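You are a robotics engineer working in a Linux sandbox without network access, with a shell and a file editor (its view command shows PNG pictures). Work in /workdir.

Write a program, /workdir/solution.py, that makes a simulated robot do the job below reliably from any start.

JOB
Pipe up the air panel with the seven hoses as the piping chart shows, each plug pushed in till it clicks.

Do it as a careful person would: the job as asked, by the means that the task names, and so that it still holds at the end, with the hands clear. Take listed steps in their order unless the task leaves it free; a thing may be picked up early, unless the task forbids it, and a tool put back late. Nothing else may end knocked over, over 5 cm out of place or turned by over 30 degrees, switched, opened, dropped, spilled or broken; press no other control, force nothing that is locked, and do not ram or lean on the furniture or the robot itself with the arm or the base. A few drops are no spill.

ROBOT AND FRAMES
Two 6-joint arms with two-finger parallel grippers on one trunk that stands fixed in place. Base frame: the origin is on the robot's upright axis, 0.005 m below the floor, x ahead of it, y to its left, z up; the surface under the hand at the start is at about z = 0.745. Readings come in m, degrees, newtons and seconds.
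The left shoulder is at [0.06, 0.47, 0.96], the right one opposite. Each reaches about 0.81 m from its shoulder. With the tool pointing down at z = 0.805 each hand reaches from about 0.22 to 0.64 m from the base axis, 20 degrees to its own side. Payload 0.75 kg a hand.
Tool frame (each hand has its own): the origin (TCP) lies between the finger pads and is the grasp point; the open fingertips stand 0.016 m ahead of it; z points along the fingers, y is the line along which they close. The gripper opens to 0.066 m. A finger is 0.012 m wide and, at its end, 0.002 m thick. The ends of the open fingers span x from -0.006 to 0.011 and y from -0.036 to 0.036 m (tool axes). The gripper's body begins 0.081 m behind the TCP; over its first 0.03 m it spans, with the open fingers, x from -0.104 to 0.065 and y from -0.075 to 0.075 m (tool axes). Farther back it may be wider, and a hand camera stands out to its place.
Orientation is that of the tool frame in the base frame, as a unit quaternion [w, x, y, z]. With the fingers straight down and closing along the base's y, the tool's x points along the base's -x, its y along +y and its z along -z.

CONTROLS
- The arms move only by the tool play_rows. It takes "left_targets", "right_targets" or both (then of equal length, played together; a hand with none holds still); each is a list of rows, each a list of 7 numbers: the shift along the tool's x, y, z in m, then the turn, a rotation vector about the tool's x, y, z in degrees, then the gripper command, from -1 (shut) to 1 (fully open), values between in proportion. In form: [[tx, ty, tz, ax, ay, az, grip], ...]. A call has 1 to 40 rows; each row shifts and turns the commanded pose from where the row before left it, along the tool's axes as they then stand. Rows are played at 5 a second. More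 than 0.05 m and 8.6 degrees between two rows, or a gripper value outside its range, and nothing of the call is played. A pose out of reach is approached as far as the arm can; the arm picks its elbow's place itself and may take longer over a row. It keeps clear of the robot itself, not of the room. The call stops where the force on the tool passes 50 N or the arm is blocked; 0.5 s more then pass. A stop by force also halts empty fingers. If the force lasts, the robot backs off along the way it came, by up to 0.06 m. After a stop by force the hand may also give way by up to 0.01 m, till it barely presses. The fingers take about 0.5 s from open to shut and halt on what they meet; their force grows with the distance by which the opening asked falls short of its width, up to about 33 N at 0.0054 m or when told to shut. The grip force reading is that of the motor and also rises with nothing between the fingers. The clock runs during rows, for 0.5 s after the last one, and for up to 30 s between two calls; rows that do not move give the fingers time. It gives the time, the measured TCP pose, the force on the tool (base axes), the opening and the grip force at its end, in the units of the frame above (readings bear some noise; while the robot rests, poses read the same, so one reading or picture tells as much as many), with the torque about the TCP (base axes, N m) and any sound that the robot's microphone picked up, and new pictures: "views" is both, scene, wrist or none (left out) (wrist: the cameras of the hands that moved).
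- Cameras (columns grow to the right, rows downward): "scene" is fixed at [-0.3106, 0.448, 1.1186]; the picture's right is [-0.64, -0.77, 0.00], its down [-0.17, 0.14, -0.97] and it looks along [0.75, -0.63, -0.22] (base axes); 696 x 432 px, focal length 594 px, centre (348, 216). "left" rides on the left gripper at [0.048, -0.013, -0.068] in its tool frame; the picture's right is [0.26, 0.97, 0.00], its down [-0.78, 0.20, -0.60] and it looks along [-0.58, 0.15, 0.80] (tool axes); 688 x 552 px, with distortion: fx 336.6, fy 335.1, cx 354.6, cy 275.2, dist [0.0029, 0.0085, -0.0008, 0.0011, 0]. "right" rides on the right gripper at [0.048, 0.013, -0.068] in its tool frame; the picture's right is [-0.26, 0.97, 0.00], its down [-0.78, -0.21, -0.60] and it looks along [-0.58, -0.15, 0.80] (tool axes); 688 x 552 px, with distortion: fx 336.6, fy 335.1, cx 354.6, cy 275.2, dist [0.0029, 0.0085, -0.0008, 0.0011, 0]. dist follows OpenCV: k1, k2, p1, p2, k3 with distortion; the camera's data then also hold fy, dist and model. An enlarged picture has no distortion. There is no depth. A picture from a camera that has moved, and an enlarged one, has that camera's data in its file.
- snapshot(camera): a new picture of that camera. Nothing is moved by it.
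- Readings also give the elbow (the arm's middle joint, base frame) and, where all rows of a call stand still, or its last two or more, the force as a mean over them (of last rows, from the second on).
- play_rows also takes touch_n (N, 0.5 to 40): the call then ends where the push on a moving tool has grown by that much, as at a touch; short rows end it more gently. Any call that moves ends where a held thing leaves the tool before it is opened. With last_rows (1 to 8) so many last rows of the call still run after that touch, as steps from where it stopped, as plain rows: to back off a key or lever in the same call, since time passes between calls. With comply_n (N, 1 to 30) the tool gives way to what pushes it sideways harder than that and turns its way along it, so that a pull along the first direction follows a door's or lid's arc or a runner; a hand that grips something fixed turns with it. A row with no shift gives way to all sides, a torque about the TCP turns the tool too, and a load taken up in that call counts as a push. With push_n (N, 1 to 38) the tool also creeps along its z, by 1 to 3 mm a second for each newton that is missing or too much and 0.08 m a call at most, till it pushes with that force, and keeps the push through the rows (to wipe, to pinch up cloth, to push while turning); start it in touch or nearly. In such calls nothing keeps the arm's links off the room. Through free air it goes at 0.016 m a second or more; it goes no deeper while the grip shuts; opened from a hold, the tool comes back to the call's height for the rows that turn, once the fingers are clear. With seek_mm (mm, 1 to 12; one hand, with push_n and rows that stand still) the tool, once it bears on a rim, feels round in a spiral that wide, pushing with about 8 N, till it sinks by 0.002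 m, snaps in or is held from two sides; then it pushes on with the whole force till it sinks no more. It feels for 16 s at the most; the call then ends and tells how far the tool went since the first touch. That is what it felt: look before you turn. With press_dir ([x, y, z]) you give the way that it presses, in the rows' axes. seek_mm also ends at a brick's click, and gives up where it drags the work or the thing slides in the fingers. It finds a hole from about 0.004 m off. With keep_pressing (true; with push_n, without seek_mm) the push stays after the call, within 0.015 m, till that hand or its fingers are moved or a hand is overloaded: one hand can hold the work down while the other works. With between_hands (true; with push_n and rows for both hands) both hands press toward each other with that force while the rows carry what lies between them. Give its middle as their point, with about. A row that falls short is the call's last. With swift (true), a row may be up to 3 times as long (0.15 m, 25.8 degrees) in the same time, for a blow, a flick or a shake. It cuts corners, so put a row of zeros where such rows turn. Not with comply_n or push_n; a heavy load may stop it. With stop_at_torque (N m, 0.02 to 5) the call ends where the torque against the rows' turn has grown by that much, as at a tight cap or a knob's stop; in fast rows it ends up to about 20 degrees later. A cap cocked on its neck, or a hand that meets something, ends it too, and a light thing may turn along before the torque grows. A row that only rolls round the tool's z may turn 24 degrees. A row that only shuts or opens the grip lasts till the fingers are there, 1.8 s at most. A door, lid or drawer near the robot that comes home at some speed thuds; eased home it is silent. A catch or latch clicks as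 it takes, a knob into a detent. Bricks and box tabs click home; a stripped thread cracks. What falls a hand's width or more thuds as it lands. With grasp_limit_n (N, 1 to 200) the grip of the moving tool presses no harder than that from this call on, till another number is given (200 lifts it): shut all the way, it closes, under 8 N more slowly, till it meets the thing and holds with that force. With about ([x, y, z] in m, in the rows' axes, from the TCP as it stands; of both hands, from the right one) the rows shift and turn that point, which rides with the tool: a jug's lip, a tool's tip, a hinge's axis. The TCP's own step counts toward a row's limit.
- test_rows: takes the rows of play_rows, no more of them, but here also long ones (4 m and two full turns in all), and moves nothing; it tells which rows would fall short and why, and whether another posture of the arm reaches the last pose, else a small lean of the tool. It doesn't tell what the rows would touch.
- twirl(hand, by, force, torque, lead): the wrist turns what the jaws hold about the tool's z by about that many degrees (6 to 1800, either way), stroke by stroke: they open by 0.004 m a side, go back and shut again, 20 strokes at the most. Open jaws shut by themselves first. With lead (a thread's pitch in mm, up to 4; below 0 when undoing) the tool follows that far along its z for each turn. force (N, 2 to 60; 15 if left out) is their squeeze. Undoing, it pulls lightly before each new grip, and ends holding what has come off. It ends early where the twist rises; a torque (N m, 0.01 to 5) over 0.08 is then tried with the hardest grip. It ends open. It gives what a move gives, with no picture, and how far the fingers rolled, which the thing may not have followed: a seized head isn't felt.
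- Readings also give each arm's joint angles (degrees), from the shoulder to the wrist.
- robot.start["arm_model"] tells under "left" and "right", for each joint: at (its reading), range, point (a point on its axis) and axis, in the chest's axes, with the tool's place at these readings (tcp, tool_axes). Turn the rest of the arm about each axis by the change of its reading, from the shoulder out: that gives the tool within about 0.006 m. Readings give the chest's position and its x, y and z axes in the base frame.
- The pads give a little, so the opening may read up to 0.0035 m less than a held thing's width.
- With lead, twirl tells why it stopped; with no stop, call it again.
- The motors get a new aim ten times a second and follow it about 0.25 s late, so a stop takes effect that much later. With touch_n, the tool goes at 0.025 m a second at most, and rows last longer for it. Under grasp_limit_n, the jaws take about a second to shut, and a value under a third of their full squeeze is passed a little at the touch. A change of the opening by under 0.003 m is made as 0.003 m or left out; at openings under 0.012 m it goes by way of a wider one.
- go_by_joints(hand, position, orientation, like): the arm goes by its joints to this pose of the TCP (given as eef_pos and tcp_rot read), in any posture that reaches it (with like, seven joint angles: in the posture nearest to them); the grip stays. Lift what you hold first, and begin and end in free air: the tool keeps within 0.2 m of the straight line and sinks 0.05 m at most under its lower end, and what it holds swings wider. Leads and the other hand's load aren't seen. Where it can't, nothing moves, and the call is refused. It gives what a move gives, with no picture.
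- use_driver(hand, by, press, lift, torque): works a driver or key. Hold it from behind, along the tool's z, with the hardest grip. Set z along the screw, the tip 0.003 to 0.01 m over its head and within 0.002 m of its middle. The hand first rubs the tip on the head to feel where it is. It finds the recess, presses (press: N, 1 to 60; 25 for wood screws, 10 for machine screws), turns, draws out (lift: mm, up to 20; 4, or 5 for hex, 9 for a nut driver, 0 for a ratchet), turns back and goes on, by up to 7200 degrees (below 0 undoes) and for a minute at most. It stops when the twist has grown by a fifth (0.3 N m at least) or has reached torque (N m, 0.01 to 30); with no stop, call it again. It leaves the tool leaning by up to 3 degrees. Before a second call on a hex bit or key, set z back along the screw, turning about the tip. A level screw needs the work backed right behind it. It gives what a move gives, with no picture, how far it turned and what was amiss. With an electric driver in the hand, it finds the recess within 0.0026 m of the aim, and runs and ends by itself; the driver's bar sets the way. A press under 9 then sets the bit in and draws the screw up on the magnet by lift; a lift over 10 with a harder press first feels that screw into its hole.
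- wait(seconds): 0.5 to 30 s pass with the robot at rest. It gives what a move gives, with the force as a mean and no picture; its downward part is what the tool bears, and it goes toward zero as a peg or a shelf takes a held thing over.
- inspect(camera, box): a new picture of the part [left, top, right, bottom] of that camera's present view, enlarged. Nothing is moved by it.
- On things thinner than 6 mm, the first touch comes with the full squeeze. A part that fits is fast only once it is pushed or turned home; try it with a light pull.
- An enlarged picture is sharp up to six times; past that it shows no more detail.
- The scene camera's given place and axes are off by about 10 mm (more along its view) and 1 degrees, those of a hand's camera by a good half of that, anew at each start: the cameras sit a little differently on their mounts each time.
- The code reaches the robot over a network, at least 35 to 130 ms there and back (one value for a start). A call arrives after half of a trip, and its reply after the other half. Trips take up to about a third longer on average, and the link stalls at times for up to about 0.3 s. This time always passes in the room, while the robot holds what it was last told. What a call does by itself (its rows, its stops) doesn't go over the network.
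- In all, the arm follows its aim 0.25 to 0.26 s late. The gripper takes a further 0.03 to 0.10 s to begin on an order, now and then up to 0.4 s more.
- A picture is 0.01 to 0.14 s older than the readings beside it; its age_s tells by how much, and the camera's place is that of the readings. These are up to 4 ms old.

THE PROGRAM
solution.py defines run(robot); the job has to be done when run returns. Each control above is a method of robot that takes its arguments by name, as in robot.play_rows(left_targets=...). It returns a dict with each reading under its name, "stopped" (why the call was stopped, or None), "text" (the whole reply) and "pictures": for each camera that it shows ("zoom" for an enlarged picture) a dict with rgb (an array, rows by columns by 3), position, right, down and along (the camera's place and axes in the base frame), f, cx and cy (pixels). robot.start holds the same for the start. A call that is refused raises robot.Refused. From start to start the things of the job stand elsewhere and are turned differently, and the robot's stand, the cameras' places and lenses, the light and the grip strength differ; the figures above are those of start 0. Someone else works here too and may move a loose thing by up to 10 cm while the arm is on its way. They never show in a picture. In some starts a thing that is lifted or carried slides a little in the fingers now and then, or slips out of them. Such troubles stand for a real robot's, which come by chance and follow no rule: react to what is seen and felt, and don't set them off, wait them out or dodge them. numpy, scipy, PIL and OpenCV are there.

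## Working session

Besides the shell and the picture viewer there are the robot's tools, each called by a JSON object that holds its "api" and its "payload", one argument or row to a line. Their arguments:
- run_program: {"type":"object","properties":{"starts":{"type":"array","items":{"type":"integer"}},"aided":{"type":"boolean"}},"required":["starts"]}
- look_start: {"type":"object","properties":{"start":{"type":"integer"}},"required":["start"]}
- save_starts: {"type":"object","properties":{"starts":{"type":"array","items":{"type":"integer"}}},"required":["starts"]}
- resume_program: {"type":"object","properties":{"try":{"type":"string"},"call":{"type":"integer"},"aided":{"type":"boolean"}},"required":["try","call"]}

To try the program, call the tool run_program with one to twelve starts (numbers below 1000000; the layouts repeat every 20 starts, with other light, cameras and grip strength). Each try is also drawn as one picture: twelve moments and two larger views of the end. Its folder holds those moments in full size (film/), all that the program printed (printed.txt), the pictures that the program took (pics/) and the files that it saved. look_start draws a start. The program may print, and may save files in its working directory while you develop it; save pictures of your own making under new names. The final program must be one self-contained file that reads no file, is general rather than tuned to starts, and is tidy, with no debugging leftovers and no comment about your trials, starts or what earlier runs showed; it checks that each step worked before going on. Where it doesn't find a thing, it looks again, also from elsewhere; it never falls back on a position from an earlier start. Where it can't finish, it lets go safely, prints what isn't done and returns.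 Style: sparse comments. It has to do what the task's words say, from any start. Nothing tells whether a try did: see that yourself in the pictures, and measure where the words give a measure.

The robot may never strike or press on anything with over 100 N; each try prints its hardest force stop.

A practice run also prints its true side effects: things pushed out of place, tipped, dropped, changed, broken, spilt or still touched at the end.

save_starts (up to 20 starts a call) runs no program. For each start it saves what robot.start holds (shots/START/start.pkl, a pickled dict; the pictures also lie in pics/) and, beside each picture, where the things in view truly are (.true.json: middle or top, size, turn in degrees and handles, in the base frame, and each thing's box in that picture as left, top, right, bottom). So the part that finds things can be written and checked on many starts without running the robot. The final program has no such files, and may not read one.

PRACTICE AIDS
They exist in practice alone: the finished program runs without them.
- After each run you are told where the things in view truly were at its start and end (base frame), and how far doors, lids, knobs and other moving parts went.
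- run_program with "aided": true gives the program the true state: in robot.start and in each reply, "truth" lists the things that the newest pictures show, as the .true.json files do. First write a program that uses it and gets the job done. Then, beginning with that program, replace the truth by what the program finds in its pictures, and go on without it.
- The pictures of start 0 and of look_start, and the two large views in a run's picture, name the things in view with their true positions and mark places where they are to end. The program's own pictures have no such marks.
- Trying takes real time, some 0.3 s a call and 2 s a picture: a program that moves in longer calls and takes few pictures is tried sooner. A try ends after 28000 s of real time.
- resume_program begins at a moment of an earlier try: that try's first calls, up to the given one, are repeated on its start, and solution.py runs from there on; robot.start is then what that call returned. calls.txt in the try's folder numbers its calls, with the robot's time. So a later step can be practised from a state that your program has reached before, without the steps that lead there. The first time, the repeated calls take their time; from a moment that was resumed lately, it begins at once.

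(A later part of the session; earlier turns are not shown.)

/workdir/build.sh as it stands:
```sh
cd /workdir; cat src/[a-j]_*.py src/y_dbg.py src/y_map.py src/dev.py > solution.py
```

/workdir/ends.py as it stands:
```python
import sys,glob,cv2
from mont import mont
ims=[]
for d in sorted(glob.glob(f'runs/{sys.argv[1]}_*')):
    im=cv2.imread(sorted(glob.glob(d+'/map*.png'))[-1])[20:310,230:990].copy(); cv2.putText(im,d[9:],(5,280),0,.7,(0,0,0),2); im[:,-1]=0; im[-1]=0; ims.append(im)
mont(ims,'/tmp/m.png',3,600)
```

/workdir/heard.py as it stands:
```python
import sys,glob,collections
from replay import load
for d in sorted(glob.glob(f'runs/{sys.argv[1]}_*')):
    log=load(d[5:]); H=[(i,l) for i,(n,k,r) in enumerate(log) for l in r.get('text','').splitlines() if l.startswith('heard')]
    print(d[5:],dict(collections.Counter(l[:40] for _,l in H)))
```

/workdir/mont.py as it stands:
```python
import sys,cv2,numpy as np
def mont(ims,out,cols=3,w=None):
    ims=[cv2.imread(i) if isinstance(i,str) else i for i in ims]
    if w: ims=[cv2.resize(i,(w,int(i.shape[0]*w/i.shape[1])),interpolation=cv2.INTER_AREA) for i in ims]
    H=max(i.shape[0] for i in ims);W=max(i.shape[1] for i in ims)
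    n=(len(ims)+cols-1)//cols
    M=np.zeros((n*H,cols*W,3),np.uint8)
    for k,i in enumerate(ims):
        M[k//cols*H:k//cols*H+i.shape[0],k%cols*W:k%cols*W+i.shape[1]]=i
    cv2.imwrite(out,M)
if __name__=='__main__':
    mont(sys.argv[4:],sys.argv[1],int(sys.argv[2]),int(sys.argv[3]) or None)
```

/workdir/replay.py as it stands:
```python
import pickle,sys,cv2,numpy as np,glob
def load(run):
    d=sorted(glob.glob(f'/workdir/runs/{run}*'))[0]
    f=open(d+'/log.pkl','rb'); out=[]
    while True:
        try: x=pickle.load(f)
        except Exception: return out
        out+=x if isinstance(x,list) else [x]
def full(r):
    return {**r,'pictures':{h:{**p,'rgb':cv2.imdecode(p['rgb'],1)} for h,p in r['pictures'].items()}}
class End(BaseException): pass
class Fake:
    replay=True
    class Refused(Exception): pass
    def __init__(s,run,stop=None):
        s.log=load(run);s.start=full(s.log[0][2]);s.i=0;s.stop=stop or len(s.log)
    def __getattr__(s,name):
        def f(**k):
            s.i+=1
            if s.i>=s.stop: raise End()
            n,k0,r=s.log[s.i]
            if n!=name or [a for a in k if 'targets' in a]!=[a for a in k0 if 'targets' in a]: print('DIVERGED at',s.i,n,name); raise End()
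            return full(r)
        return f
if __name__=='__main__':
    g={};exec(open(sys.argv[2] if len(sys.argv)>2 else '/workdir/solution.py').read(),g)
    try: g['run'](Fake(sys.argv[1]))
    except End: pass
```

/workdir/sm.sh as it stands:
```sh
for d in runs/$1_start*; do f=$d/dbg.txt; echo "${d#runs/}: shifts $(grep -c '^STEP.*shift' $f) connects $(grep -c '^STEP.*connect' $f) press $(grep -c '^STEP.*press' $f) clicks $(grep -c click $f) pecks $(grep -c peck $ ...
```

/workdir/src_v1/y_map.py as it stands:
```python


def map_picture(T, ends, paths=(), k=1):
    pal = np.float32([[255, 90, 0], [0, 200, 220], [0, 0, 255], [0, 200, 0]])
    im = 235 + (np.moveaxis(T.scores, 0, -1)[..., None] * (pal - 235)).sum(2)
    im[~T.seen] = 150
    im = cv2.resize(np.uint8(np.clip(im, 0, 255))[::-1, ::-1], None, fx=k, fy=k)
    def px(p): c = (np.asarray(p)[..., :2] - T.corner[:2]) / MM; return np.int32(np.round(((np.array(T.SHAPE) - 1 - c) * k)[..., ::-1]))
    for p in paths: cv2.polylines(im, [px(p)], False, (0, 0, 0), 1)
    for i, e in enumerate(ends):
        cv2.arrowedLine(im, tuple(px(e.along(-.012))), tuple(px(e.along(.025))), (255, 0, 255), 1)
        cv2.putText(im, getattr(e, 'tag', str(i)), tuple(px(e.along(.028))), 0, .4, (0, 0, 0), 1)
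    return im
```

View /tmp/m.png

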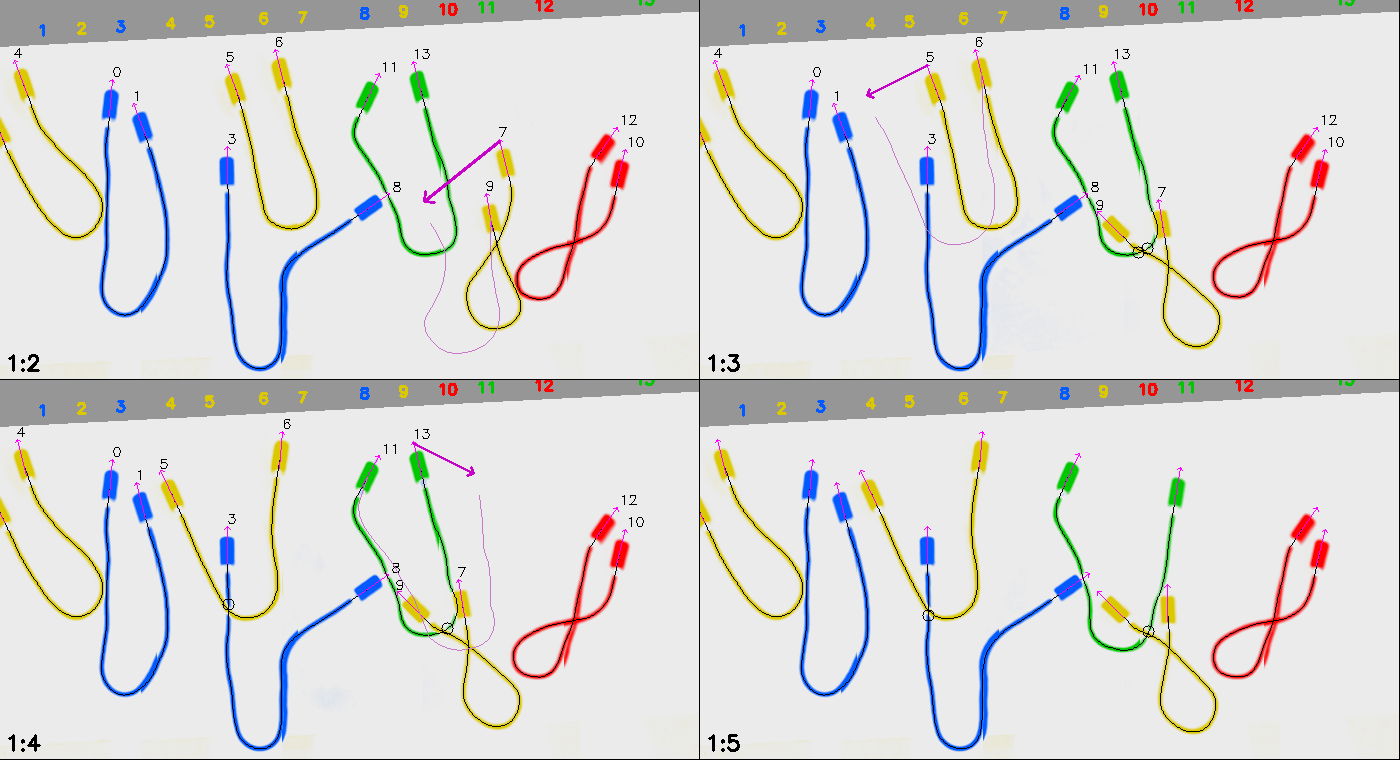

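```bash
cd /workdir && sh build.sh && python -c "import solution"
```

```text
(no output)
```

{"api": "run_program", "payload": {
  "starts": [21,23,24,25,26,28,30,31,32]
}}

```text
start 21: the program ran to its end; ended at 2438 s after 1223 calls; force stops 0; side effects: none; picture: runs/027_start21/film.png
truly, at the start (base frame, m): blue hose middle [0.346, 0.159, 0.743]; blue plug middle [0.459, 0.11, 0.745], turned -112.0 degrees; blue plug middle [0.404, 0.063, 0.745], turned -147.0 degrees; blue hose middle [0.379, 0.301, 0.741]; blue plug middle [0.504, 0.323, 0.745], turned -96.0 degrees; blue plug middle [0.483, 0.291, 0.745], turned -71.0 degrees; yellow hose middle [0.427, 0.374, 0.741]; yellow plug middle [0.479, 0.438, 0.745], turned -61.0 degrees; yellow plug middle [0.523, 0.412, 0.745], turned -70.0 degrees; yellow hose middle [0.339, -0.06, 0.741]; yellow plug middle [0.448, -0.071, 0.745], turned -82.0 degrees; yellow plug middle [0.396, -0.05, 0.745], turned -72.0 degrees; yellow hose middle [0.441, 0.149, 0.741]; yellow plug middle [0.521, 0.198, 0.745], turned -72.0 degrees; yellow plug middle [0.536, 0.152, 0.745], turned -73.0 degrees; red hose middle [0.367, -0.132, 0.743]
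truly, at the end (base frame, m): blue hose middle [0.464, 0.189, 0.753]; blue plug middle [0.553, 0.311, 0.769], turned -86.0 degrees; blue plug middle [0.566, 0.068, 0.769], turned -88.0 degrees; blue hose middle [0.433, 0.412, 0.754]; blue plug middle [0.546, 0.448, 0.769], turned -87.0 degrees; blue plug middle [0.549, 0.39, 0.77], turned -88.0 degrees; yellow hose middle [0.464, 0.303, 0.755]; yellow plug middle [0.55, 0.351, 0.769], turned -87.0 degrees; yellow plug middle [0.555, 0.261, 0.769], turned -88.0 degrees; yellow hose middle [0.512, 0.07, 0.759]; yellow plug middle [0.562, 0.129, 0.769], turned -87.0 degrees; yellow plug middle [0.567, 0.028, 0.77], turned -86.0 degrees; yellow hose middle [0.47, 0.189, 0.756]; yellow plug middle [0.558, 0.222, 0.769], turned -88.0 degrees; yellow plug middle [0.561, 0.168, 0.769], turned -87.0 degrees; red hose middle [0.474, -0.057, 0.757]
Trying again: the plug isn't seen in the fingers
Trying again: the plug doesn't find the bore
Trying again: the plug isn't seen in the fingers
Trying again: the plug isn't seen in the fingers
Trying again: the plug sits askew in the fingers
Trying again: the plug isn't seen in the fingers
Trying again: the plug isn't seen in the fingers
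Trying again: the plug isn't seen in the fingers
Trying again: the plug doesn't find the bore
Trying again: the plug isn't seen in the fingers
Trying again: the plug isn't seen in the fingers
Trying again: the plug isn't seen in the fingers
Trying again: the plug isn't seen in the fingers
Trying again: the plug doesn't find the bore
Trying again: the plug doesn't find the bore
Trying again: the plug doesn't find the bore
Trying again: the plug isn't seen in the fingers
Clicked home: the blue hose from REGULATOR OUT to MANIFOLD IN
Clicked home: the blue hose from MANIFOLD 2 to VALVE P
Clicked home: the yellow hose from MANIFOLD 1 to START 1 IN
Clicked home: the yellow hose from START 1 OUT to START 2 IN
Clicked home: the yellow hose from START 2 OUT to VALVE X
Clicked home: the red hose from VALVE A to CYLINDER DOWN
Clicked home: the green hose from VALVE B to CYLINDER UP

start 23: the program ran to its end; ended at 890 s after 493 calls; force stops 0; side effects: none; picture: runs/027_start23/film.png
truly, at the start (base frame, m): blue hose middle [0.344, -0.193, 0.739]; blue plug middle [0.445, -0.136, 0.743], turned -76.0 degrees; blue plug middle [0.472, -0.214, 0.743], turned -94.0 degrees; blue hose middle [0.387, -0.037, 0.74]; blue plug middle [0.352, 0.069, 0.743], turned -1.0 degrees; blue plug middle [0.444, 0.086, 0.743], turned -18.0 degrees; yellow hose middle [0.303, 0.209, 0.739]; yellow plug middle [0.405, 0.224, 0.743], turned -94.0 degrees; yellow plug middle [0.379, 0.158, 0.743], turned -101.0 degrees; yellow hose middle [0.323, -0.345, 0.741]; yellow plug middle [0.411, -0.295, 0.743], turned -70.0 degrees; yellow plug middle [0.415, -0.368, 0.743], turned -86.0 degrees; yellow hose middle [0.411, -0.038, 0.739]; yellow plug middle [0.494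, -0.021, 0.743], turned -87.0 degrees; yellow plug middle [0.508, -0.058, 0.743], turned -103.0 degrees; red hose middle [0.358, -0.414, 0.739]
truly, at the end (base frame, m): blue hose middle [0.456, -0.052, 0.754]; blue plug middle [0.548, 0.079, 0.767], turned -88.0 degrees; blue plug middle [0.556, -0.168, 0.767], turned -89.0 degrees; blue hose middle [0.431, 0.19, 0.764]; blue plug middle [0.544, 0.218, 0.768], turned 92.0 degrees; blue plug middle [0.546, 0.158, 0.767], turned 94.0 degrees; yellow hose middle [0.459, 0.068, 0.756]; yellow plug middle [0.547, 0.119, 0.768], turned -88.0 degrees; yellow plug middle [0.549, 0.027, 0.768], turned -88.0 degrees; yellow hose middle [0.467, -0.159, 0.755]; yellow plug middle [0.553, -0.106, 0.768], turned -88.0 degrees; yellow plug middle [0.557, -0.208, 0.768], turned -88.0 degrees; yellow hose middle [0.463, -0.041, 0.753]; yellow plug middle [0.551, -0.012, 0.768], turned -88.0 degrees; yellow plug middle [0.553, -0.067, 0.768], turned -88.0 degrees; red hose middle [0.461, -0.299, 0.753]
Clicked home: the blue hose from REGULATOR OUT to MANIFOLD IN
Clicked home: the blue hose from MANIFOLD 2 to VALVE P
Clicked home: the yellow hose from MANIFOLD 1 to START 1 IN
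Clicked home: the yellow hose from START 1 OUT to START 2 IN
Clicked home: the yellow hose from START 2 OUT to VALVE X
Clicked home: the red hose from VALVE A to CYLINDER DOWN
Clicked home: the green hose from VALVE B to CYLINDER UP

start 24: the program ran to its end; ended at 994 s after 522 calls; force stops 0; side effects: none; picture: runs/027_start24/film.png
truly, at the start (base frame, m): blue hose middle [0.412, 0.066, 0.733]; blue plug middle [0.533, 0.099, 0.737], turned -82.0 degrees; blue plug middle [0.521, 0.029, 0.737], turned -97.0 degrees; blue hose middle [0.408, 0.184, 0.734]; blue plug middle [0.501, 0.257, 0.737], turned -64.0 degrees; blue plug middle [0.521, 0.214, 0.737], turned -66.0 degrees; yellow hose middle [0.445, 0.431, 0.733]; yellow plug middle [0.541, 0.452, 0.737], turned -112.0 degrees; yellow plug middle [0.509, 0.34, 0.737], turned -133.0 degrees; yellow hose middle [0.334, -0.158, 0.734]; yellow plug middle [0.395, -0.103, 0.737], turned -73.0 degrees; yellow plug middle [0.435, -0.138, 0.737], turned -68.0 degrees; yellow hose middle [0.388, 0.154, 0.736]; yellow plug middle [0.482, 0.17, 0.737], turned -92.0 degrees; yellow plug middle [0.474, 0.126, 0.737], turned -91.0 degrees; red hose middle [0.4, -0.211, 0.733]
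truly, at the end (base frame, m): blue hose middle [0.466, 0.127, 0.745]; blue plug middle [0.568, 0.243, 0.76], turned -91.0 degrees; blue plug middle [0.56, 0.006, 0.761], turned -91.0 degrees; blue hose middle [0.493, 0.285, 0.746]; blue plug middle [0.573, 0.375, 0.76], turned -90.0 degrees; blue plug middle [0.57, 0.318, 0.76], turned -91.0 degrees; yellow hose middle [0.48, 0.236, 0.751]; yellow plug middle [0.57, 0.281, 0.761], turned -92.0 degrees; yellow plug middle [0.567, 0.194, 0.761], turned -92.0 degrees; yellow hose middle [0.474, 0.023, 0.747]; yellow plug middle [0.563, 0.066, 0.76], turned -92.0 degrees; yellow plug middle [0.56, -0.032, 0.761], turned -92.0 degrees; yellow hose middle [0.49, 0.164, 0.749]; yellow plug middle [0.564, 0.104, 0.76], turned 87.0 degrees; yellow plug middle [0.565, 0.156, 0.761], turned 88.0 degrees; red hose middle [0.461, -0.124, 0.746]
Clicked home: the blue hose from REGULATOR OUT to MANIFOLD IN
Clicked home: the blue hose from MANIFOLD 2 to VALVE P
Clicked home: the yellow hose from MANIFOLD 1 to START 1 IN
Clicked home: the yellow hose from START 1 OUT to START 2 IN
Clicked home: the yellow hose from START 2 OUT to VALVE X
Clicked home: the red hose from VALVE A to CYLINDER DOWN
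Clicked home: the green hose from VALVE B to CYLINDER UP

start 25: the program ran to its end; ended at 1071 s after 581 calls; force stops 0; side effects: none; picture: runs/027_start25/film.png
truly, at the start (base frame, m): blue hose middle [0.405, 0.012, 0.737]; blue plug middle [0.525, 0.051, 0.74], turned -81.0 degrees; blue plug middle [0.509, 0.025, 0.74], turned -68.0 degrees; blue hose middle [0.392, 0.293, 0.736]; blue plug middle [0.51, 0.286, 0.74], turned -105.0 degrees; blue plug middle [0.498, 0.239, 0.74], turned -105.0 degrees; yellow hose middle [0.271, 0.24, 0.737]; yellow plug middle [0.3, 0.337, 0.74], turned -56.0 degrees; yellow plug middle [0.387, 0.234, 0.74], turned -80.0 degrees; yellow hose middle [0.449, -0.17, 0.737]; yellow plug middle [0.521, -0.135, 0.74], turned -85.0 degrees; yellow plug middle [0.549, -0.161, 0.74], turned -76.0 degrees; yellow hose middle [0.325, 0.161, 0.737]; yellow plug middle [0.411, 0.176, 0.74], turned -102.0 degrees; yellow plug middle [0.411, 0.099, 0.74], turned -117.0 degrees; red hose middle [0.392, -0.305, 0.737]
truly, at the end (base frame, m): blue hose middle [0.437, 0.116, 0.749]; blue plug middle [0.526, 0.246, 0.764], turned -85.0 degrees; blue plug middle [0.545, 0.009, 0.764], turned -86.0 degrees; blue hose middle [0.403, 0.344, 0.75]; blue plug middle [0.516, 0.379, 0.764], turned -85.0 degrees; blue plug middle [0.52, 0.322, 0.765], turned -86.0 degrees; yellow hose middle [0.44, 0.23, 0.75]; yellow plug middle [0.523, 0.284, 0.764], turned -86.0 degrees; yellow plug middle [0.53, 0.197, 0.764], turned -86.0 degrees; yellow hose middle [0.457, 0.015, 0.753]; yellow plug middle [0.541, 0.068, 0.764], turned -85.0 degrees; yellow plug middle [0.548, -0.029, 0.764], turned -86.0 degrees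; yellow hose middle [0.447, 0.127, 0.752]; yellow plug middle [0.533, 0.159, 0.764], turned -85.0 degrees; yellow plug middle [0.538, 0.106, 0.764], turned -85.0 degrees; red hose middle [0.456, -0.12, 0.751]
Clicked home: the blue hose from REGULATOR OUT to MANIFOLD IN
Clicked home: the blue hose from MANIFOLD 2 to VALVE P
Clicked home: the yellow hose from MANIFOLD 1 to START 1 IN
Clicked home: the yellow hose from START 1 OUT to START 2 IN
Clicked home: the yellow hose from START 2 OUT to VALVE X
Clicked home: the red hose from VALVE A to CYLINDER DOWN
Clicked home: the green hose from VALVE B to CYLINDER UP

start 26: the program ran to its end; ended at 1258 s after 639 calls; force stops 0; side effects: none; picture: runs/027_start26/film.png
truly, at the start (base frame, m): blue hose middle [0.275, -0.221, 0.746]; blue plug middle [0.379, -0.193, 0.748], turned -98.0 degrees; blue plug middle [0.401, -0.237, 0.748], turned -86.0 degrees; blue hose middle [0.315, 0.044, 0.745]; blue plug middle [0.414, 0.014, 0.748], turned -74.0 degrees; blue plug middle [0.433, 0.037, 0.748], turned -108.0 degrees; yellow hose middle [0.327, 0.177, 0.745]; yellow plug middle [0.422, 0.166, 0.748], turned -123.0 degrees; yellow plug middle [0.388, 0.097, 0.748], turned -119.0 degrees; yellow hose middle [0.28, -0.374, 0.746]; yellow plug middle [0.388, -0.358, 0.748], turned -91.0 degrees; yellow plug middle [0.347, -0.43, 0.748], turned -102.0 degrees; yellow hose middle [0.312, -0.148, 0.746]; yellow plug middle [0.388, -0.086, 0.748], turned -62.0 degrees; yellow plug middle [0.399, -0.131, 0.748], turned -63.0 degrees; red hose middle [0.323, -0.413, 0.744]
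truly, at the end (base frame, m): blue hose middle [0.391, -0.123, 0.756]; blue plug middle [0.496, -0.014, 0.773], turned -94.0 degrees; blue plug middle [0.476, -0.258, 0.772], turned -95.0 degrees; blue hose middle [0.393, 0.107, 0.751]; blue plug middle [0.506, 0.123, 0.772], turned -96.0 degrees; blue plug middle [0.501, 0.064, 0.772], turned -95.0 degrees; yellow hose middle [0.406, -0.019, 0.765]; yellow plug middle [0.498, 0.025, 0.773], turned -95.0 degrees; yellow plug middle [0.492, -0.065, 0.773], turned -95.0 degrees; yellow hose middle [0.389, -0.243, 0.76]; yellow plug middle [0.481, -0.197, 0.773], turned -94.0 degrees; yellow plug middle [0.474, -0.298, 0.773], turned -95.0 degrees; yellow hose middle [0.422, -0.158, 0.764]; yellow plug middle [0.485, -0.158, 0.773], turned 85.0 degrees; yellow plug middle [0.489, -0.104, 0.773], turned 87.0 degrees; red hose middle [0.369, -0.377, 0.757]
Trying again: the fingers don't hold the right thing
Clicked home: the blue hose from REGULATOR OUT to MANIFOLD IN
Clicked home: the blue hose from MANIFOLD 2 to VALVE P
Clicked home: the yellow hose from MANIFOLD 1 to START 1 IN
Clicked home: the yellow hose from START 1 OUT to START 2 IN
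Clicked home: the yellow hose from START 2 OUT to VALVE X
Clicked home: the red hose from VALVE A to CYLINDER DOWN
Clicked home: the green hose from VALVE B to CYLINDER UP

start 28: the program ran to its end; ended at 1050 s after 547 calls; force stops 0; side effects: none; picture: runs/027_start28/film.png
truly, at the start (base frame, m): blue hose middle [0.397, 0.064, 0.747]; blue plug middle [0.472, -0.02, 0.75], turned -117.0 degrees; blue plug middle [0.516, 0.069, 0.75], turned -89.0 degrees; blue hose middle [0.351, 0.112, 0.748]; blue plug middle [0.353, 0.224, 0.75], turned -21.0 degrees; blue plug middle [0.405, 0.224, 0.75], turned -16.0 degrees; yellow hose middle [0.391, 0.369, 0.747]; yellow plug middle [0.492, 0.347, 0.75], turned -107.0 degrees; yellow plug middle [0.43, 0.283, 0.75], turned -134.0 degrees; yellow hose middle [0.345, -0.2, 0.747]; yellow plug middle [0.433, -0.193, 0.75], turned -92.0 degrees; yellow plug middle [0.433, -0.244, 0.75], turned -104.0 degrees; yellow hose middle [0.43, 0.154, 0.747]; yellow plug middle [0.531, 0.163, 0.75], turned -98.0 degrees; yellow plug middle [0.5, 0.117, 0.75], turned -128.0 degrees; red hose middle [0.346, -0.359, 0.746]
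truly, at the end (base frame, m): blue hose middle [0.443, 0.113, 0.757]; blue plug middle [0.536, 0.235, 0.774], turned -86.0 degrees; blue plug middle [0.548, -0.001, 0.774], turned -88.0 degrees; blue hose middle [0.417, 0.349, 0.758]; blue plug middle [0.529, 0.368, 0.774], turned -87.0 degrees; blue plug middle [0.532, 0.311, 0.774], turned -87.0 degrees; yellow hose middle [0.448, 0.225, 0.761]; yellow plug middle [0.533, 0.273, 0.774], turned -87.0 degrees; yellow plug middle [0.539, 0.186, 0.774], turned -87.0 degrees; yellow hose middle [0.461, 0.013, 0.764]; yellow plug middle [0.545, 0.059, 0.774], turned -86.0 degrees; yellow plug middle [0.551, -0.039, 0.774], turned -87.0 degrees; yellow hose middle [0.459, 0.096, 0.764]; yellow plug middle [0.541, 0.149, 0.774], turned -87.0 degrees; yellow plug middle [0.543, 0.097, 0.774], turned -87.0 degrees; red hose middle [0.457, -0.123, 0.76]
Clicked home: the blue hose from REGULATOR OUT to MANIFOLD IN
Clicked home: the blue hose from MANIFOLD 2 to VALVE P
Clicked home: the yellow hose from MANIFOLD 1 to START 1 IN
Clicked home: the yellow hose from START 1 OUT to START 2 IN
Clicked home: the yellow hose from START 2 OUT to VALVE X
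Clicked home: the red hose from VALVE A to CYLINDER DOWN
Clicked home: the green hose from VALVE B to CYLINDER UP

start 30: the program ran to its end; ended at 877 s after 458 calls; force stops 0; side effects: none; picture: runs/027_start30/film.png
truly, at the start (base frame, m): blue hose middle [0.41, -0.075, 0.75]; blue plug middle [0.522, -0.111, 0.754], turned -120.0 degrees; blue plug middle [0.499, -0.153, 0.754], turned -119.0 degrees; blue hose middle [0.386, 0.094, 0.752]; blue plug middle [0.462, 0.047, 0.754], turned -127.0 degrees; blue plug middle [0.514, 0.07, 0.754], turned -95.0 degrees; yellow hose middle [0.437, 0.17, 0.75]; yellow plug middle [0.537, 0.219, 0.754], turned -83.0 degrees; yellow plug middle [0.511, 0.106, 0.754], turned -99.0 degrees; yellow hose middle [0.406, -0.319, 0.75]; yellow plug middle [0.511, -0.325, 0.754], turned -100.0 degrees; yellow plug middle [0.474, -0.358, 0.754], turned -93.0 degrees; yellow hose middle [0.376, -0.066, 0.752]; yellow plug middle [0.478, -0.063, 0.754], turned -88.0 degrees; yellow plug middle [0.449, -0.101, 0.754], turned -91.0 degrees; red hose middle [0.421, -0.507, 0.75]
truly, at the end (base frame, m): blue hose middle [0.463, -0.061, 0.763]; blue plug middle [0.56, 0.062, 0.778], turned -88.0 degrees; blue plug middle [0.563, -0.177, 0.778], turned -90.0 degrees; blue hose middle [0.447, 0.182, 0.763]; blue plug middle [0.559, 0.196, 0.778], turned -89.0 degrees; blue plug middle [0.56, 0.139, 0.778], turned -89.0 degrees; yellow hose middle [0.472, 0.052, 0.767]; yellow plug middle [0.56, 0.101, 0.778], turned -89.0 degrees; yellow plug middle [0.561, 0.012, 0.778], turned -90.0 degrees; yellow hose middle [0.476, -0.167, 0.764]; yellow plug middle [0.563, -0.117, 0.778], turned -89.0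 degrees; yellow plug middle [0.564, -0.216, 0.778], turned -89.0 degrees; yellow hose middle [0.472, -0.043, 0.768]; yellow plug middle [0.561, -0.026, 0.778], turned -89.0 degrees; yellow plug middle [0.561, -0.079, 0.778], turned -89.0 degrees; red hose middle [0.466, -0.301, 0.763]
Clicked home: the blue hose from REGULATOR OUT to MANIFOLD IN
Clicked home: the blue hose from MANIFOLD 2 to VALVE P
Clicked home: the yellow hose from MANIFOLD 1 to START 1 IN
Clicked home: the yellow hose from START 1 OUT to START 2 IN
Clicked home: the yellow hose from START 2 OUT to VALVE X
Clicked home: the red hose from VALVE A to CYLINDER DOWN
Clicked home: the green hose from VALVE B to CYLINDER UP

start 31: the program ran to its end; ended at 1069 s after 574 calls; force stops 0; side effects: none; picture: runs/027_start31/film.png
truly, at the start (base frame, m): blue hose middle [0.373, -0.055, 0.742]; blue plug middle [0.488, -0.066, 0.745], turned -104.0 degrees; blue plug middle [0.477, -0.112, 0.745], turned -105.0 degrees; blue hose middle [0.408, 0.16, 0.741]; blue plug middle [0.518, 0.151, 0.745], turned -121.0 degrees; blue plug middle [0.519, 0.112, 0.745], turned -97.0 degrees; yellow hose middle [0.391, 0.305, 0.741]; yellow plug middle [0.479, 0.307, 0.745], turned -130.0 degrees; yellow plug middle [0.459, 0.223, 0.745], turned -129.0 degrees; yellow hose middle [0.346, -0.163, 0.742]; yellow plug middle [0.417, -0.188, 0.745], turned -154.0 degrees; yellow plug middle [0.406, -0.25, 0.745], turned -143.0 degrees; yellow hose middle [0.415, -0.03, 0.741]; yellow plug middle [0.457, 0.048, 0.745], turned -52.0 degrees; yellow plug middle [0.52, -0.015, 0.745], turned -86.0 degrees; red hose middle [0.436, -0.337, 0.741]
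truly, at the end (base frame, m): blue hose middle [0.444, -0.023, 0.753]; blue plug middle [0.535, 0.102, 0.768], turned -85.0 degrees; blue hose middle [0.415, 0.191, 0.753]; blue plug middle [0.527, 0.232, 0.768], turned -86.0 degrees; blue plug middle [0.531, 0.176, 0.768], turned -86.0 degrees; yellow hose middle [0.449, 0.084, 0.757]; yellow plug middle [0.533, 0.139, 0.769], turned -85.0 degrees; yellow plug middle [0.539, 0.054, 0.768], turned -86.0 degrees; yellow hose middle [0.465, -0.129, 0.755]; yellow hose middle [0.456, -0.02, 0.756]; yellow plug middle [0.542, 0.016, 0.768], turned -86.0 degrees; yellow plug middle [0.546, -0.035, 0.768], turned -86.0 degrees; red hose middle [0.475, -0.286, 0.753]; red plug middle [0.564, -0.296, 0.768], turned -86.0 degrees; green hose middle [0.48, -0.331, 0.752]; green plug middle [0.57, -0.393, 0.768], turned -86.0 degrees
Trying again: the fingers don't hold the right thing
Clicked home: the blue hose from REGULATOR OUT to MANIFOLD IN
Clicked home: the blue hose from MANIFOLD 2 to VALVE P
Clicked home: the yellow hose from MANIFOLD 1 to START 1 IN
Clicked home: the yellow hose from START 1 OUT to START 2 IN
Clicked home: the yellow hose from START 2 OUT to VALVE X
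Clicked home: the red hose from VALVE A to CYLINDER DOWN
Clicked home: the green hose from VALVE B to CYLINDER UP

start 32: the program ran to its end; ended at 1015 s after 552 calls; force stops 0; side effects: none; picture: runs/027_start32/film.png
truly, at the start (base frame, m): blue hose middle [0.41, 0.046, 0.742]; blue plug middle [0.499, 0.111, 0.745], turned -78.0 degrees; blue plug middle [0.538, 0.06, 0.745], turned -70.0 degrees; blue hose middle [0.408, 0.247, 0.742]; blue plug middle [0.481, 0.333, 0.745], turned -33.0 degrees; blue plug middle [0.52, 0.296, 0.745], turned -56.0 degrees; yellow hose middle [0.319, 0.329, 0.742]; yellow plug middle [0.374, 0.419, 0.745], turned -47.0 degrees; yellow plug middle [0.418, 0.326, 0.745], turned -72.0 degrees; yellow hose middle [0.446, -0.106, 0.742]; yellow plug middle [0.503, -0.04, 0.745], turned -78.0 degrees; yellow plug middle [0.554, -0.11, 0.745], turned -80.0 degrees; yellow hose middle [0.428, 0.155, 0.742]; yellow plug middle [0.466, 0.24, 0.745], turned -47.0 degrees; yellow plug middle [0.526, 0.185, 0.745], turned -61.0 degrees; red hose middle [0.45, -0.328, 0.742]
truly, at the end (base frame, m): blue hose middle [0.441, 0.177, 0.754]; blue plug middle [0.53, 0.304, 0.769], turned -85.0 degrees; blue plug middle [0.549, 0.067, 0.769], turned -86.0 degrees; blue hose middle [0.408, 0.415, 0.755]; blue plug middle [0.519, 0.437, 0.769], turned -85.0 degrees; blue plug middle [0.525, 0.38, 0.77], turned -86.0 degrees; yellow hose middle [0.443, 0.291, 0.755]; yellow plug middle [0.528, 0.342, 0.77], turned -85.0 degrees; yellow plug middle [0.534, 0.254, 0.769], turned -86.0 degrees; yellow hose middle [0.461, 0.069, 0.76]; yellow plug middle [0.545, 0.126, 0.769], turned -85.0 degrees; yellow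 plug middle [0.554, 0.029, 0.769], turned -86.0 degrees; yellow hose middle [0.451, 0.181, 0.757]; yellow plug middle [0.537, 0.216, 0.77], turned -85.0 degrees; yellow plug middle [0.542, 0.164, 0.769], turned -85.0 degrees; red hose middle [0.462, -0.058, 0.758]
Clicked home: the blue hose from REGULATOR OUT to MANIFOLD IN
Clicked home: the blue hose from MANIFOLD 2 to VALVE P
Clicked home: the yellow hose from MANIFOLD 1 to START 1 IN
Clicked home: the yellow hose from START 1 OUT to START 2 IN
Clicked home: the yellow hose from START 2 OUT to VALVE X
Clicked home: the red hose from VALVE A to CYLINDER DOWN
Clicked home: the green hose from VALVE B to CYLINDER UP
```

```bash
cd /workdir; sh sm.sh 027; python heard.py 027; python ends.py 027
```

```text
027_start21: shifts 9 connects 31 press 0 clicks 14 pecks 53 END real 2953 MB 377
   6 c159 connect blue [427. 343.] -50 to 0 left 10 0 => TROUBLE the plug isn't seen in the fingers  
   9 c214 connect blue [452. 368.] -55 to 1 left 15 0 sure 94 => TROUBLE the plug doesn't find the bore  
   10 c287 connect blue [451. 367.] -50 to 1 left 15 0 => TROUBLE the plug isn't seen in the fingers  
   11 c304 connect blue [454. 364.] -50 to 1 left 15 0 => TROUBLE the plug isn't seen in the fingers  
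   13 c336 connect blue [386. 326.] -70 to 1 left 15 0 => TROUBLE the plug sits askew in the fingers  
   14 c358 connect blue [387. 325.] -70 to 1 left 15 0 => TROUBLE the plug isn't seen in the fingers  
   24 c635 connect yellow [328. -30.] 5 to 7 left 15 0 => TROUBLE the plug isn't seen in the fingers  
   25 c654 connect yellow [329. -29.] 0 to 7 left 15 0 => TROUBLE the plug isn't seen in the fingers  
   26 c709 connect yellow [328. -26.] 5 to 7 left 15 0 => TROUBLE the plug doesn't find the bore  
   28 c796 connect yellow [379. 233.] 10 to 9 left 15 0 => TROUBLE the plug isn't seen in the fingers  
   29 c815 connect yellow [380. 236.] 10 to 9 left 15 0 => TROUBLE the plug isn't seen in the fingers  
   30 c834 connect yellow [381. 235.] 15 to 9 left 15 0 => TROUBLE the plug isn't seen in the fingers  
   32 c867 connect yellow [386. 16.] -35 to 7 left 15 0 => TROUBLE the plug isn't seen in the fingers  
   35 c926 connect yellow [395. 101.] 175 to 9 left 15 0 => TROUBLE the plug doesn't find the bore  
   36 c998 connect yellow [394. 102.] -180 to 9 left 15 0 => TROUBLE the plug doesn't find the bore  
   37 c1070 connect yellow [396. 100.] -180 to 9 left 15 0 => TROUBLE the plug doesn't find the bore  
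   39 c1161 connect yellow [332. 104.] -85 to 9 left 15 0 => TROUBLE the plug isn't seen in the fingers  
027_start23: shifts 3 connects 14 press 0 clicks 14 pecks 14 END real 1076 MB 364
027_start24: shifts 7 connects 14 press 0 clicks 14 pecks 14 END real 1183 MB 394
027_start25: shifts 3 connects 14 press 4 clicks 14 pecks 14 END real 1177 MB 346
027_start26: shifts 13 connects 14 press 1 clicks 14 pecks 15 END real 1498 MB 384
   16 c384 shift yellow [2, 4] left hose [363. 71.] -> [438. 86.] 0.034 => TROUBLE the fingers don't hold the right thing  
027_start28: shifts 6 connects 14 press 0 clicks 14 pecks 16 END real 1246 MB 425
027_start30: shifts 2 connects 14 press 0 clicks 14 pecks 14 END real 1039 MB 359
027_start31: shifts 7 connects 14 press 0 clicks 14 pecks 14 END real 1256 MB 355
   8 c206 shift green [13, 11] right hose [437. -144.] -> [302. -129.] 0.034 => TROUBLE the fingers don't hold the right thing  
027_start32: shifts 4 connects 14 press 2 clicks 14 pecks 14 END real 1137 MB 349
027_start21 {'heard: snap': 14}
027_start23 {'heard: snap': 14}
027_start24 {'heard: snap': 14, 'heard: thud': 1}
027_start25 {'heard: snap': 14}
027_start26 {'heard: snap': 14}
027_start28 {'heard: snap': 14}
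027_start30 {'heard: snap': 14}
027_start31 {'heard: snap': 14}
027_start32 {'heard: snap': 14}
```

View /tmp/m.png

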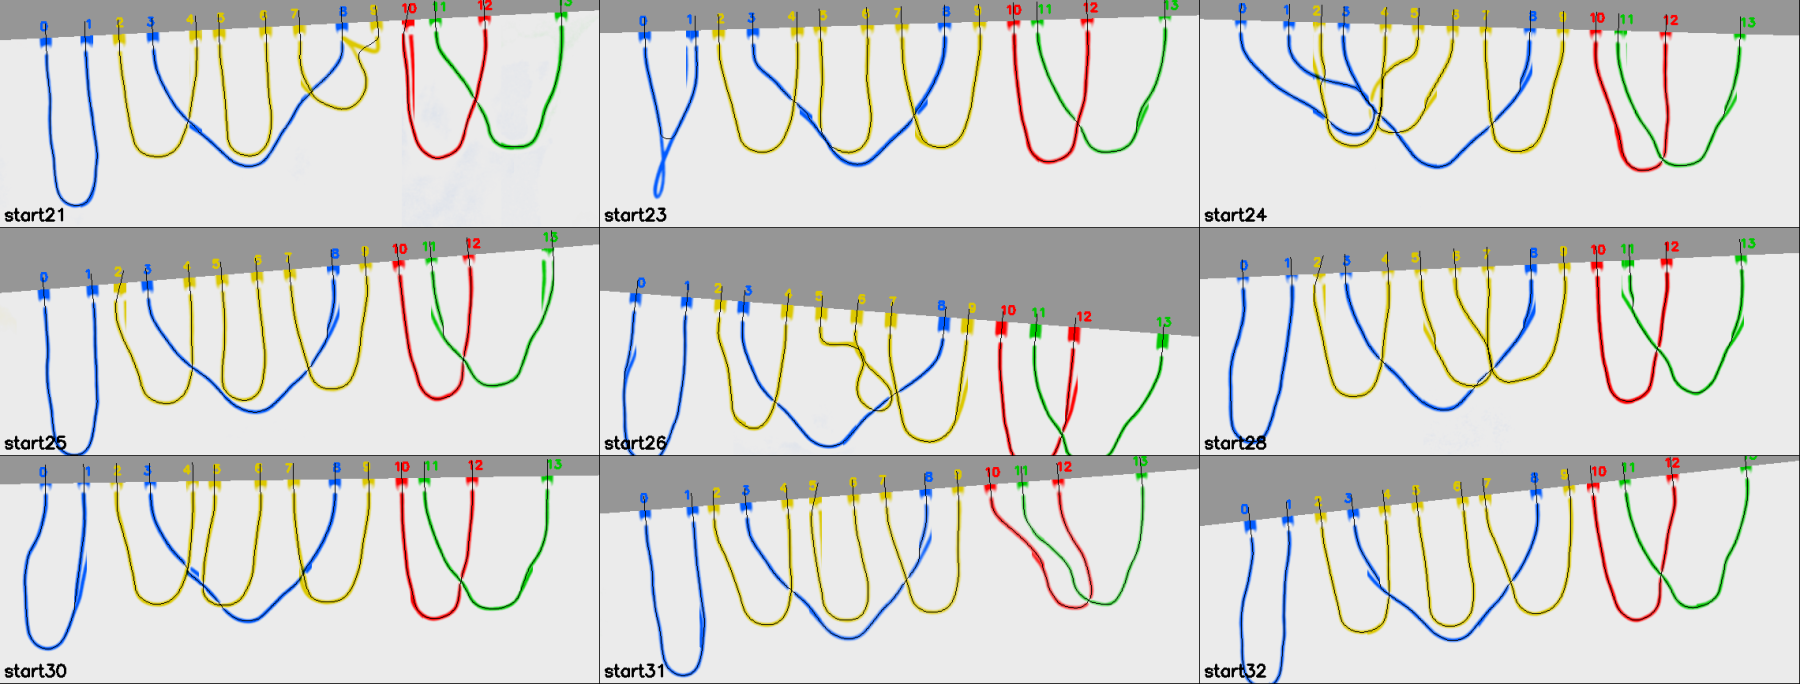

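```bash
cd /workdir && grep -E 'tips|panel' runs/027_start*/dbg.txt | cut -c6-150; grep -E '^STEP|hold|TROUBLE' runs/027_start21/dbg.txt | cut -c1-110 | head -70
```

```text
027_start21/dbg.txt:  tips right [  3.75   0.94 -10.54] [0.12 0.32 1.05]
027_start21/dbg.txt:  tips left [-0.04 -1.06 -0.82] [0.13 0.38 2.  ]
027_start21/dbg.txt:panel [575.28 444.   792.59   2.87 102.48]
027_start23/dbg.txt:  tips right [-0.07  1.58  5.88] [0.11 0.25 4.42]
027_start23/dbg.txt:  tips left [ 0.78 -1.21 -0.44] [0.09 0.22 0.66]
027_start23/dbg.txt:panel [582.95 210.63 782.3    1.73 103.85]
027_start24/dbg.txt:  tips right [-0.04  1.29  0.13] [0.14 0.26 2.04]
027_start24/dbg.txt:  tips left [ 0.64 -0.59 -0.18] [0.08 0.2  1.94]
027_start24/dbg.txt:panel [597.48 368.72 779.57  -1.59  99.41]
027_start25/dbg.txt:  tips right [ 0.06  0.6  -1.08] [0.12 0.24 0.6 ]
027_start25/dbg.txt:  tips left [ 0.97 -0.5  -0.14] [0.12 0.29 0.83]
027_start25/dbg.txt:panel [545.7  375.03 783.93   4.66  99.8 ]
027_start26/dbg.txt:  tips right [-0.31 -0.08 -0.63] [0.14 0.26 0.92]
027_start26/dbg.txt:  tips left [1.12 0.23 0.55] [0.08 0.28 0.5 ]
027_start26/dbg.txt:panel [539.37 114.4  787.24  -4.42 102.95]
027_start28/dbg.txt:  tips right [-1.38  0.53  1.22] [0.1  0.3  2.43]
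027_start28/dbg.txt:  tips left [ 0.62 -1.5   2.96] [0.1  0.21 3.44]
027_start28/dbg.txt:panel [561.19 358.47 794.2    2.51  99.29]
027_start30/dbg.txt:  tips right [-0.86 -0.08 -2.58] [0.09 0.23 1.16]
027_start30/dbg.txt:  tips left [ 2.54  0.35 -0.94] [0.09 0.2  0.93]
027_start30/dbg.txt:panel [588.5  188.6  792.71   0.86 100.42]
027_start31/dbg.txt:  tips right [-0.47  0.85 -0.15] [0.12 0.32 1.18]
027_start31/dbg.txt:  tips left [ 0.52 -0.27  0.76] [0.13 0.24 0.78]
027_start31/dbg.txt:panel [554.65 227.83 785.04   4.3   97.71]
027_start32/dbg.txt:  tips right [-6.    2.75  3.22] [0.08 0.2  3.69]
027_start32/dbg.txt:  tips left [ 0.55 -0.96 -0.22] [0.12 0.32 0.76]
027_start32/dbg.txt:panel [540.97 445.02 790.65   6.25  99.79]
STEP 1 74 call 37 connect yellow [535. 153.] 20 to 6 left 15 0 sure 77
  hold [-0.19  0.04 11.21] pitch 15.5 q 0.7 0.0122
  hold [-0.35  0.22 11.82] pitch 16.2 q 0.81 0.0122
STEP 2 121 call 61 connect yellow [538. 210.] 5 to 5 left 15 0 sure 99
  hold [-0.75 -0.   11.53] pitch 15.0 q 0.7 0.0122
  hold [-0.85  0.06 11.77] pitch 14.7 q 0.7 0.0122
STEP 3 160 call 84 shift blue [1, 0] left hose [322. 330.] -> [277. 480.] 0.034
STEP 4 192 call 98 connect yellow [504. 408.] -5 to 4 left 15 0 sure 99
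  hold [-1.39 -0.   10.91] pitch 14.3 q 0.68 0.0122
  hold [-1.48  0.05 11.15] pitch 14.2 q 0.68 0.0122
STEP 5 257 call 132 connect yellow [506. 426.] 45 to 2 left 15 0 sure 99
  hold [-0.54  0.09 11.99] pitch 17.2 q 0.7 0.0122
  hold [-0.5   0.09 11.84] pitch 17.0 q 0.75 0.0122
STEP 6 306 call 159 connect blue [427. 343.] -50 to 0 left 10 0 sure 99
  hold [ 1.15  0.08 12.92] pitch 27.6 q 0.25 0.0122
TROUBLE the plug isn't seen in the fingers ['', ''] 
STEP 7 337 call 176 connect blue [425. 345.] -50 to 0 left 10 0 sure 99
  hold [-0.27  0.14 10.7 ] pitch 10.6 q 0.68 0.0122
  hold [-0.21  0.1  10.59] pitch 10.8 q 0.68 0.0122
STEP 8 383 call 202 shift blue [1, 0] left hose [388. 353.] -> [433. 398.] 0.034
STEP 9 412 call 214 connect blue [452. 368.] -55 to 1 left 15 0 sure 94
  hold [ 1.4  -0.01 12.47] pitch 25.6 q 0.42 0.0122
  hold [ 1.55 -0.06 12.18] pitch 26.1 q 0.42 0.0122
  hold [ 1.54 -0.03 12.28] pitch 25.6 q 0.42 0.0122
  hold [ 1.66 -0.02 12.39] pitch 26.8 q 0.47 0.0122
  hold [ 1.75 -0.09 12.09] pitch 27.3 q 0.43 0.0122
  hold [ 1.76 -0.09 12.07] pitch 26.4 q 0.43 0.0122
  hold [ 1.79 -0.04 12.33] pitch 26.1 q 0.47 0.0122
TROUBLE the plug doesn't find the bore ['', ''] 
STEP 10 539 call 287 connect blue [451. 367.] -50 to 1 left 15 0 sure 99
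  hold [-0.2   0.03 13.86] pitch 32.1 q 0.39 0.0122
TROUBLE the plug isn't seen in the fingers ['', ''] 
STEP 11 570 call 304 connect blue [454. 364.] -50 to 1 left 15 0 sure 99
  hold [-0.    0.05 13.58] pitch 30.5 q 0.39 0.0122
TROUBLE the plug isn't seen in the fingers ['', ''] 
STEP 12 602 call 322 shift blue [1, 0] left hose [431. 384.] -> [371. 354.] 0.034
STEP 13 635 call 336 connect blue [386. 326.] -70 to 1 left 15 0 sure 99
  hold [ 0.75 -0.11 12.53] pitch 30.2 q 0.5 0.0122
  hold [ 0.87 -0.14 12.47] pitch 31.2 q 0.42 0.0122
TROUBLE the plug sits askew in the fingers ['', ''] 
STEP 14 683 call 358 connect blue [387. 325.] -70 to 1 left 15 0 sure 99
  hold [ 0.84 -0.03 13.04] pitch 26.5 q 0.42 0.0122
  hold [ 0.93 -0.03 12.91] pitch 26.8 q 0.42 0.0122
  hold [ 1.21 -0.05 12.91] pitch 27.4 q 0.42 0.0122
  hold [ 1.01  0.07 13.18] pitch 26.6 q 0.43 0.0122
  hold [ 1.25 -0.02 13.09] pitch 26.4 q 0.47 0.0122
  hold [ 1.38 -0.08 12.77] pitch 26.4 q 0.35 0.0122
TROUBLE the plug isn't seen in the fingers ['', ''] 
STEP 15 787 call 417 connect blue [387. 323.] -75 to 1 left 15 0 sure 99
  hold [-0.44  0.08 11.43] pitch 15.4 q 0.7 0.0122
  hold [-0.47  0.12 11.6 ] pitch 15.1 q 0.7 0.0122
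STEP 16 830 call 441 shift yellow [7, 9] right plug [446. -72.] -> [326. -27.] 0.034
STEP 17 868 call 456 connect red [ 437. -189.] -15 to 10 right 20 0 sure 99
  hold [-0.37  0.05 11.77] pitch 20.6 q 1.0 0.0122
  hold [-0.23  0.1  11.55] pitch 20.8 q 1.0 0.0122
STEP 18 925 call 485 connect red [ 467. -163.] -80 to 12 right 15 0 sure 99
  hold [ 2.01  0.07 10.92] pitch 15.8 q 0.96 0.0125
  hold [ 1.99  0.06 10.96] pitch 15.2 q 1.0 0.0122
STEP 19 986 call 514 connect green [523.  15.] 15 to 13 right 30 0 sure 99
  hold [ 1.98  0.02 12.62] pitch 29.0 q 1.0 0.0122
  hold [ 2.05  0.01 12.42] pitch 29.0 q 0.95 0.0122
STEP 20 1043 call 542 shift green [11, 13] right hose [ 417. -151.] -> [ 417. -226.] 0.034
STEP 21 1081 call 557 connect green [492. -66.] 25 to 11 right 20 0 sure 99
  hold [-1.32 -0.01 12.35] pitch 18.8 q 1.0 0.0122
  hold [-1.59 -0.05 12.91] pitch 17.9 q 1.0 0.0122
STEP 22 1128 call 582 connect blue [446. 104.] -35 to 3 left 15 0 sure 99
  hold [-1.73  0.11 11.53] pitch 14.5 q 0.68 0.0122
  hold [-1.63  0.05 11.24] pitch 14.7 q 0.58 0.0122
STEP 23 1176 call 608 connect blue [404.  64.] -90 to 8 left 15 0 sure 99
  hold [-0.91  0.09 11.59] pitch 15.2 q 0.7 0.0122
```

```bash
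cd /workdir && ls runs/027_start21 | grep -E '^d(06|09|10|24|28)' | tr '\n' ' '; cat src/y_dbg.py; cat t_held.py; cat replay.py
```

```text
d06_1a.jpg d06_2h.jpg d09_10b.jpg d09_11h.jpg d09_12b.jpg d09_13h.jpg d09_14b.jpg d09_1a.jpg d09_2h.jpg d09_3h.jpg d09_4b.jpg d09_5h.jpg d09_6b.jpg d09_7h.jpg d09_8b.jpg d09_9h.jpg d10_1a.jpg d10_2h.jpg d24_1a.jpg d24_2h.jpg d28_1a.jpg d28_2h.jpg 

STEPS, GUESS = [0, 0], {}
def note(*a, **k):
    with open('dbg.txt', 'a') as f: print(*a, **k, file=f)
def draw(view, name):
    if not hasattr(view, 'dbg'): return
    im = view.rgb[..., ::-1].copy()
    for u in view.dbg[0]: cv2.circle(im, tuple(np.clip(u, -999, 9999).round().astype(int)), 1, (0, 0, 255), -1)
    for u in view.dbg[1]: cv2.circle(im, tuple(np.clip(u, -999, 9999).round().astype(int)), 1, (0, 255, 0), -1)
    STEPS[1] += 1
    cv2.imwrite('d%02d_%d%s.jpg' % (STEPS[0], STEPS[1], name), im)
def snap(job):
    STEPS[0] += 1; STEPS[1] = 0; GUESS.clear()
    cv2.imwrite('map%02d.png' % STEPS[0], map_picture(job.table))
def show(job, hose, step):
    cv2.imwrite('map%02d.png' % STEPS[0], map_picture(job.table, step))
    head = 'STEP %d %.0f call %d' % (STEPS[0], ROBOT.t, ROBOT.n)
    if isinstance(step, Shift):
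        note(head, 'shift', hose.colour, hose.ports, step.arm.name, 'plug' if step.plug else 'hose', (step.point[:2] * 1000).round(), '->', (step.target[:2] * 1000).round(), step.height)
    else:
        note(head, 'connect', hose.colour, (step.plug.centre[:2] * 1000).round(), round(np.degrees(step.plug.angle)), 'to', step.port, step.arm.name, step.pitch, step.roll, 'sure %.0f' % min(99, hose.sure))
from off import *
import glob
g2=source('a_base','b_arm','c_panel','d_plug')
g=source('a_base','b_arm','c_panel'); exec(open('src_v3/d_plug.py').read(),g)
unit=g['unit']
class A: 
    def mount(s): return s.m
def each(pat):
  for f in sorted(glob.glob(pat)):
    fh=open(f,'rb'); i=0
    while True:
        try: d,m,*rest=pickle.load(fh)
        except EOFError: break
        v=g['View'].__new__(g['View']); v.__dict__.update(d); v.arm=A(); v.arm.m=m; i+=1
        yield f[4:7]+':%d'%i,v,rest
res=[]
for name,v,(colour,centre,frame,scale,p,R) in each('tmp/r*/held.pkl'):
        row=[]
        for G in (g,g2):
            if G is g2:
                centre=p+R@(R.T@(centre-p)*[1,0,1]); axis=R@unit(R.T@frame[:,0]*[1,0,1]); frame=np.array([axis,R[:,1],np.cross(axis,R[:,1])]).T
            for search in (.004,.009):
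                c,a,q=G['fit_sleeve'](v,colour,centre,frame,np.array([0.004, 0.0002, 0.002, 0.08, 0.005 if G is g else .012]),scale,search)
                if q>.5: break
            a=R.T@a; row.append([*(R.T@(c-p)*1e3),np.degrees(np.arctan2(a[2],-a[0])),a[1]*57.3,q])
        row=np.array(row); res.append(row)
        if np.abs(row[0]-row[1]).max()>1 or row[:,-1].min()<.6: print(name,row[0].round(2),row[1].round(2))
res=np.array(res); print(len(res),res.mean(0),res.std(0)); res=[]
for name,v,(colour,centre,frame,spread,scale,search) in each('tmp/r*/loose.pkl'):
        row=[]
        for G in (g,g2):
            pass
            c,a,q=G['fit_sleeve'](v,colour,centre,frame,spread,scale,search)
            row.append([*((c-centre)@frame*1e3),*(a@frame*57.3)[1:],q])
        row=np.array(row); res.append(row)
        if np.abs(row[0]-row[1])[:3].max()>.6 or row[:,-1].min()<.6: print(name,spread[1],row[0].round(2),row[1].round(2))
res=np.array(res); print(len(res),res.mean(0),res.std(0))
import pickle,sys,cv2,numpy as np,glob
def load(run):
    d=sorted(glob.glob(f'/workdir/runs/{run}*'))[0]
    f=open(d+'/log.pkl','rb'); out=[]
    while True:
        try: x=pickle.load(f)
        except Exception: return out
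        out+=x if isinstance(x,list) else [x]
def full(r):
    return {**r,'pictures':{h:{**p,'rgb':cv2.imdecode(p['rgb'],1)} for h,p in r['pictures'].items()}}
class End(BaseException): pass
class Fake:
    replay=True
    class Refused(Exception): pass
    def __init__(s,run,stop=None):
        s.log=load(run);s.start=full(s.log[0][2]);s.i=0;s.stop=stop or len(s.log)
    def __getattr__(s,name):
        def f(**k):
            s.i+=1
            if s.i>=s.stop: raise End()
            n,k0,r=s.log[s.i]
            if n!=name or [a for a in k if 'targets' in a]!=[a for a in k0 if 'targets' in a]: print('DIVERGED at',s.i,n,name); raise End()
            return full(r)
        return f
if __name__=='__main__':
    g={};exec(open(sys.argv[2] if len(sys.argv)>2 else '/workdir/solution.py').read(),g)
    try: g['run'](Fake(sys.argv[1]))
    except End: pass
```

```bash
cd /workdir/runs/027_start21 && python ../../mont.py /tmp/m.png 3 620 d01_2h.jpg d06_2h.jpg d09_3h.jpg d10_2h.jpg d24_2h.jpg d17_2h.jpg
```

```text
(no output)
```

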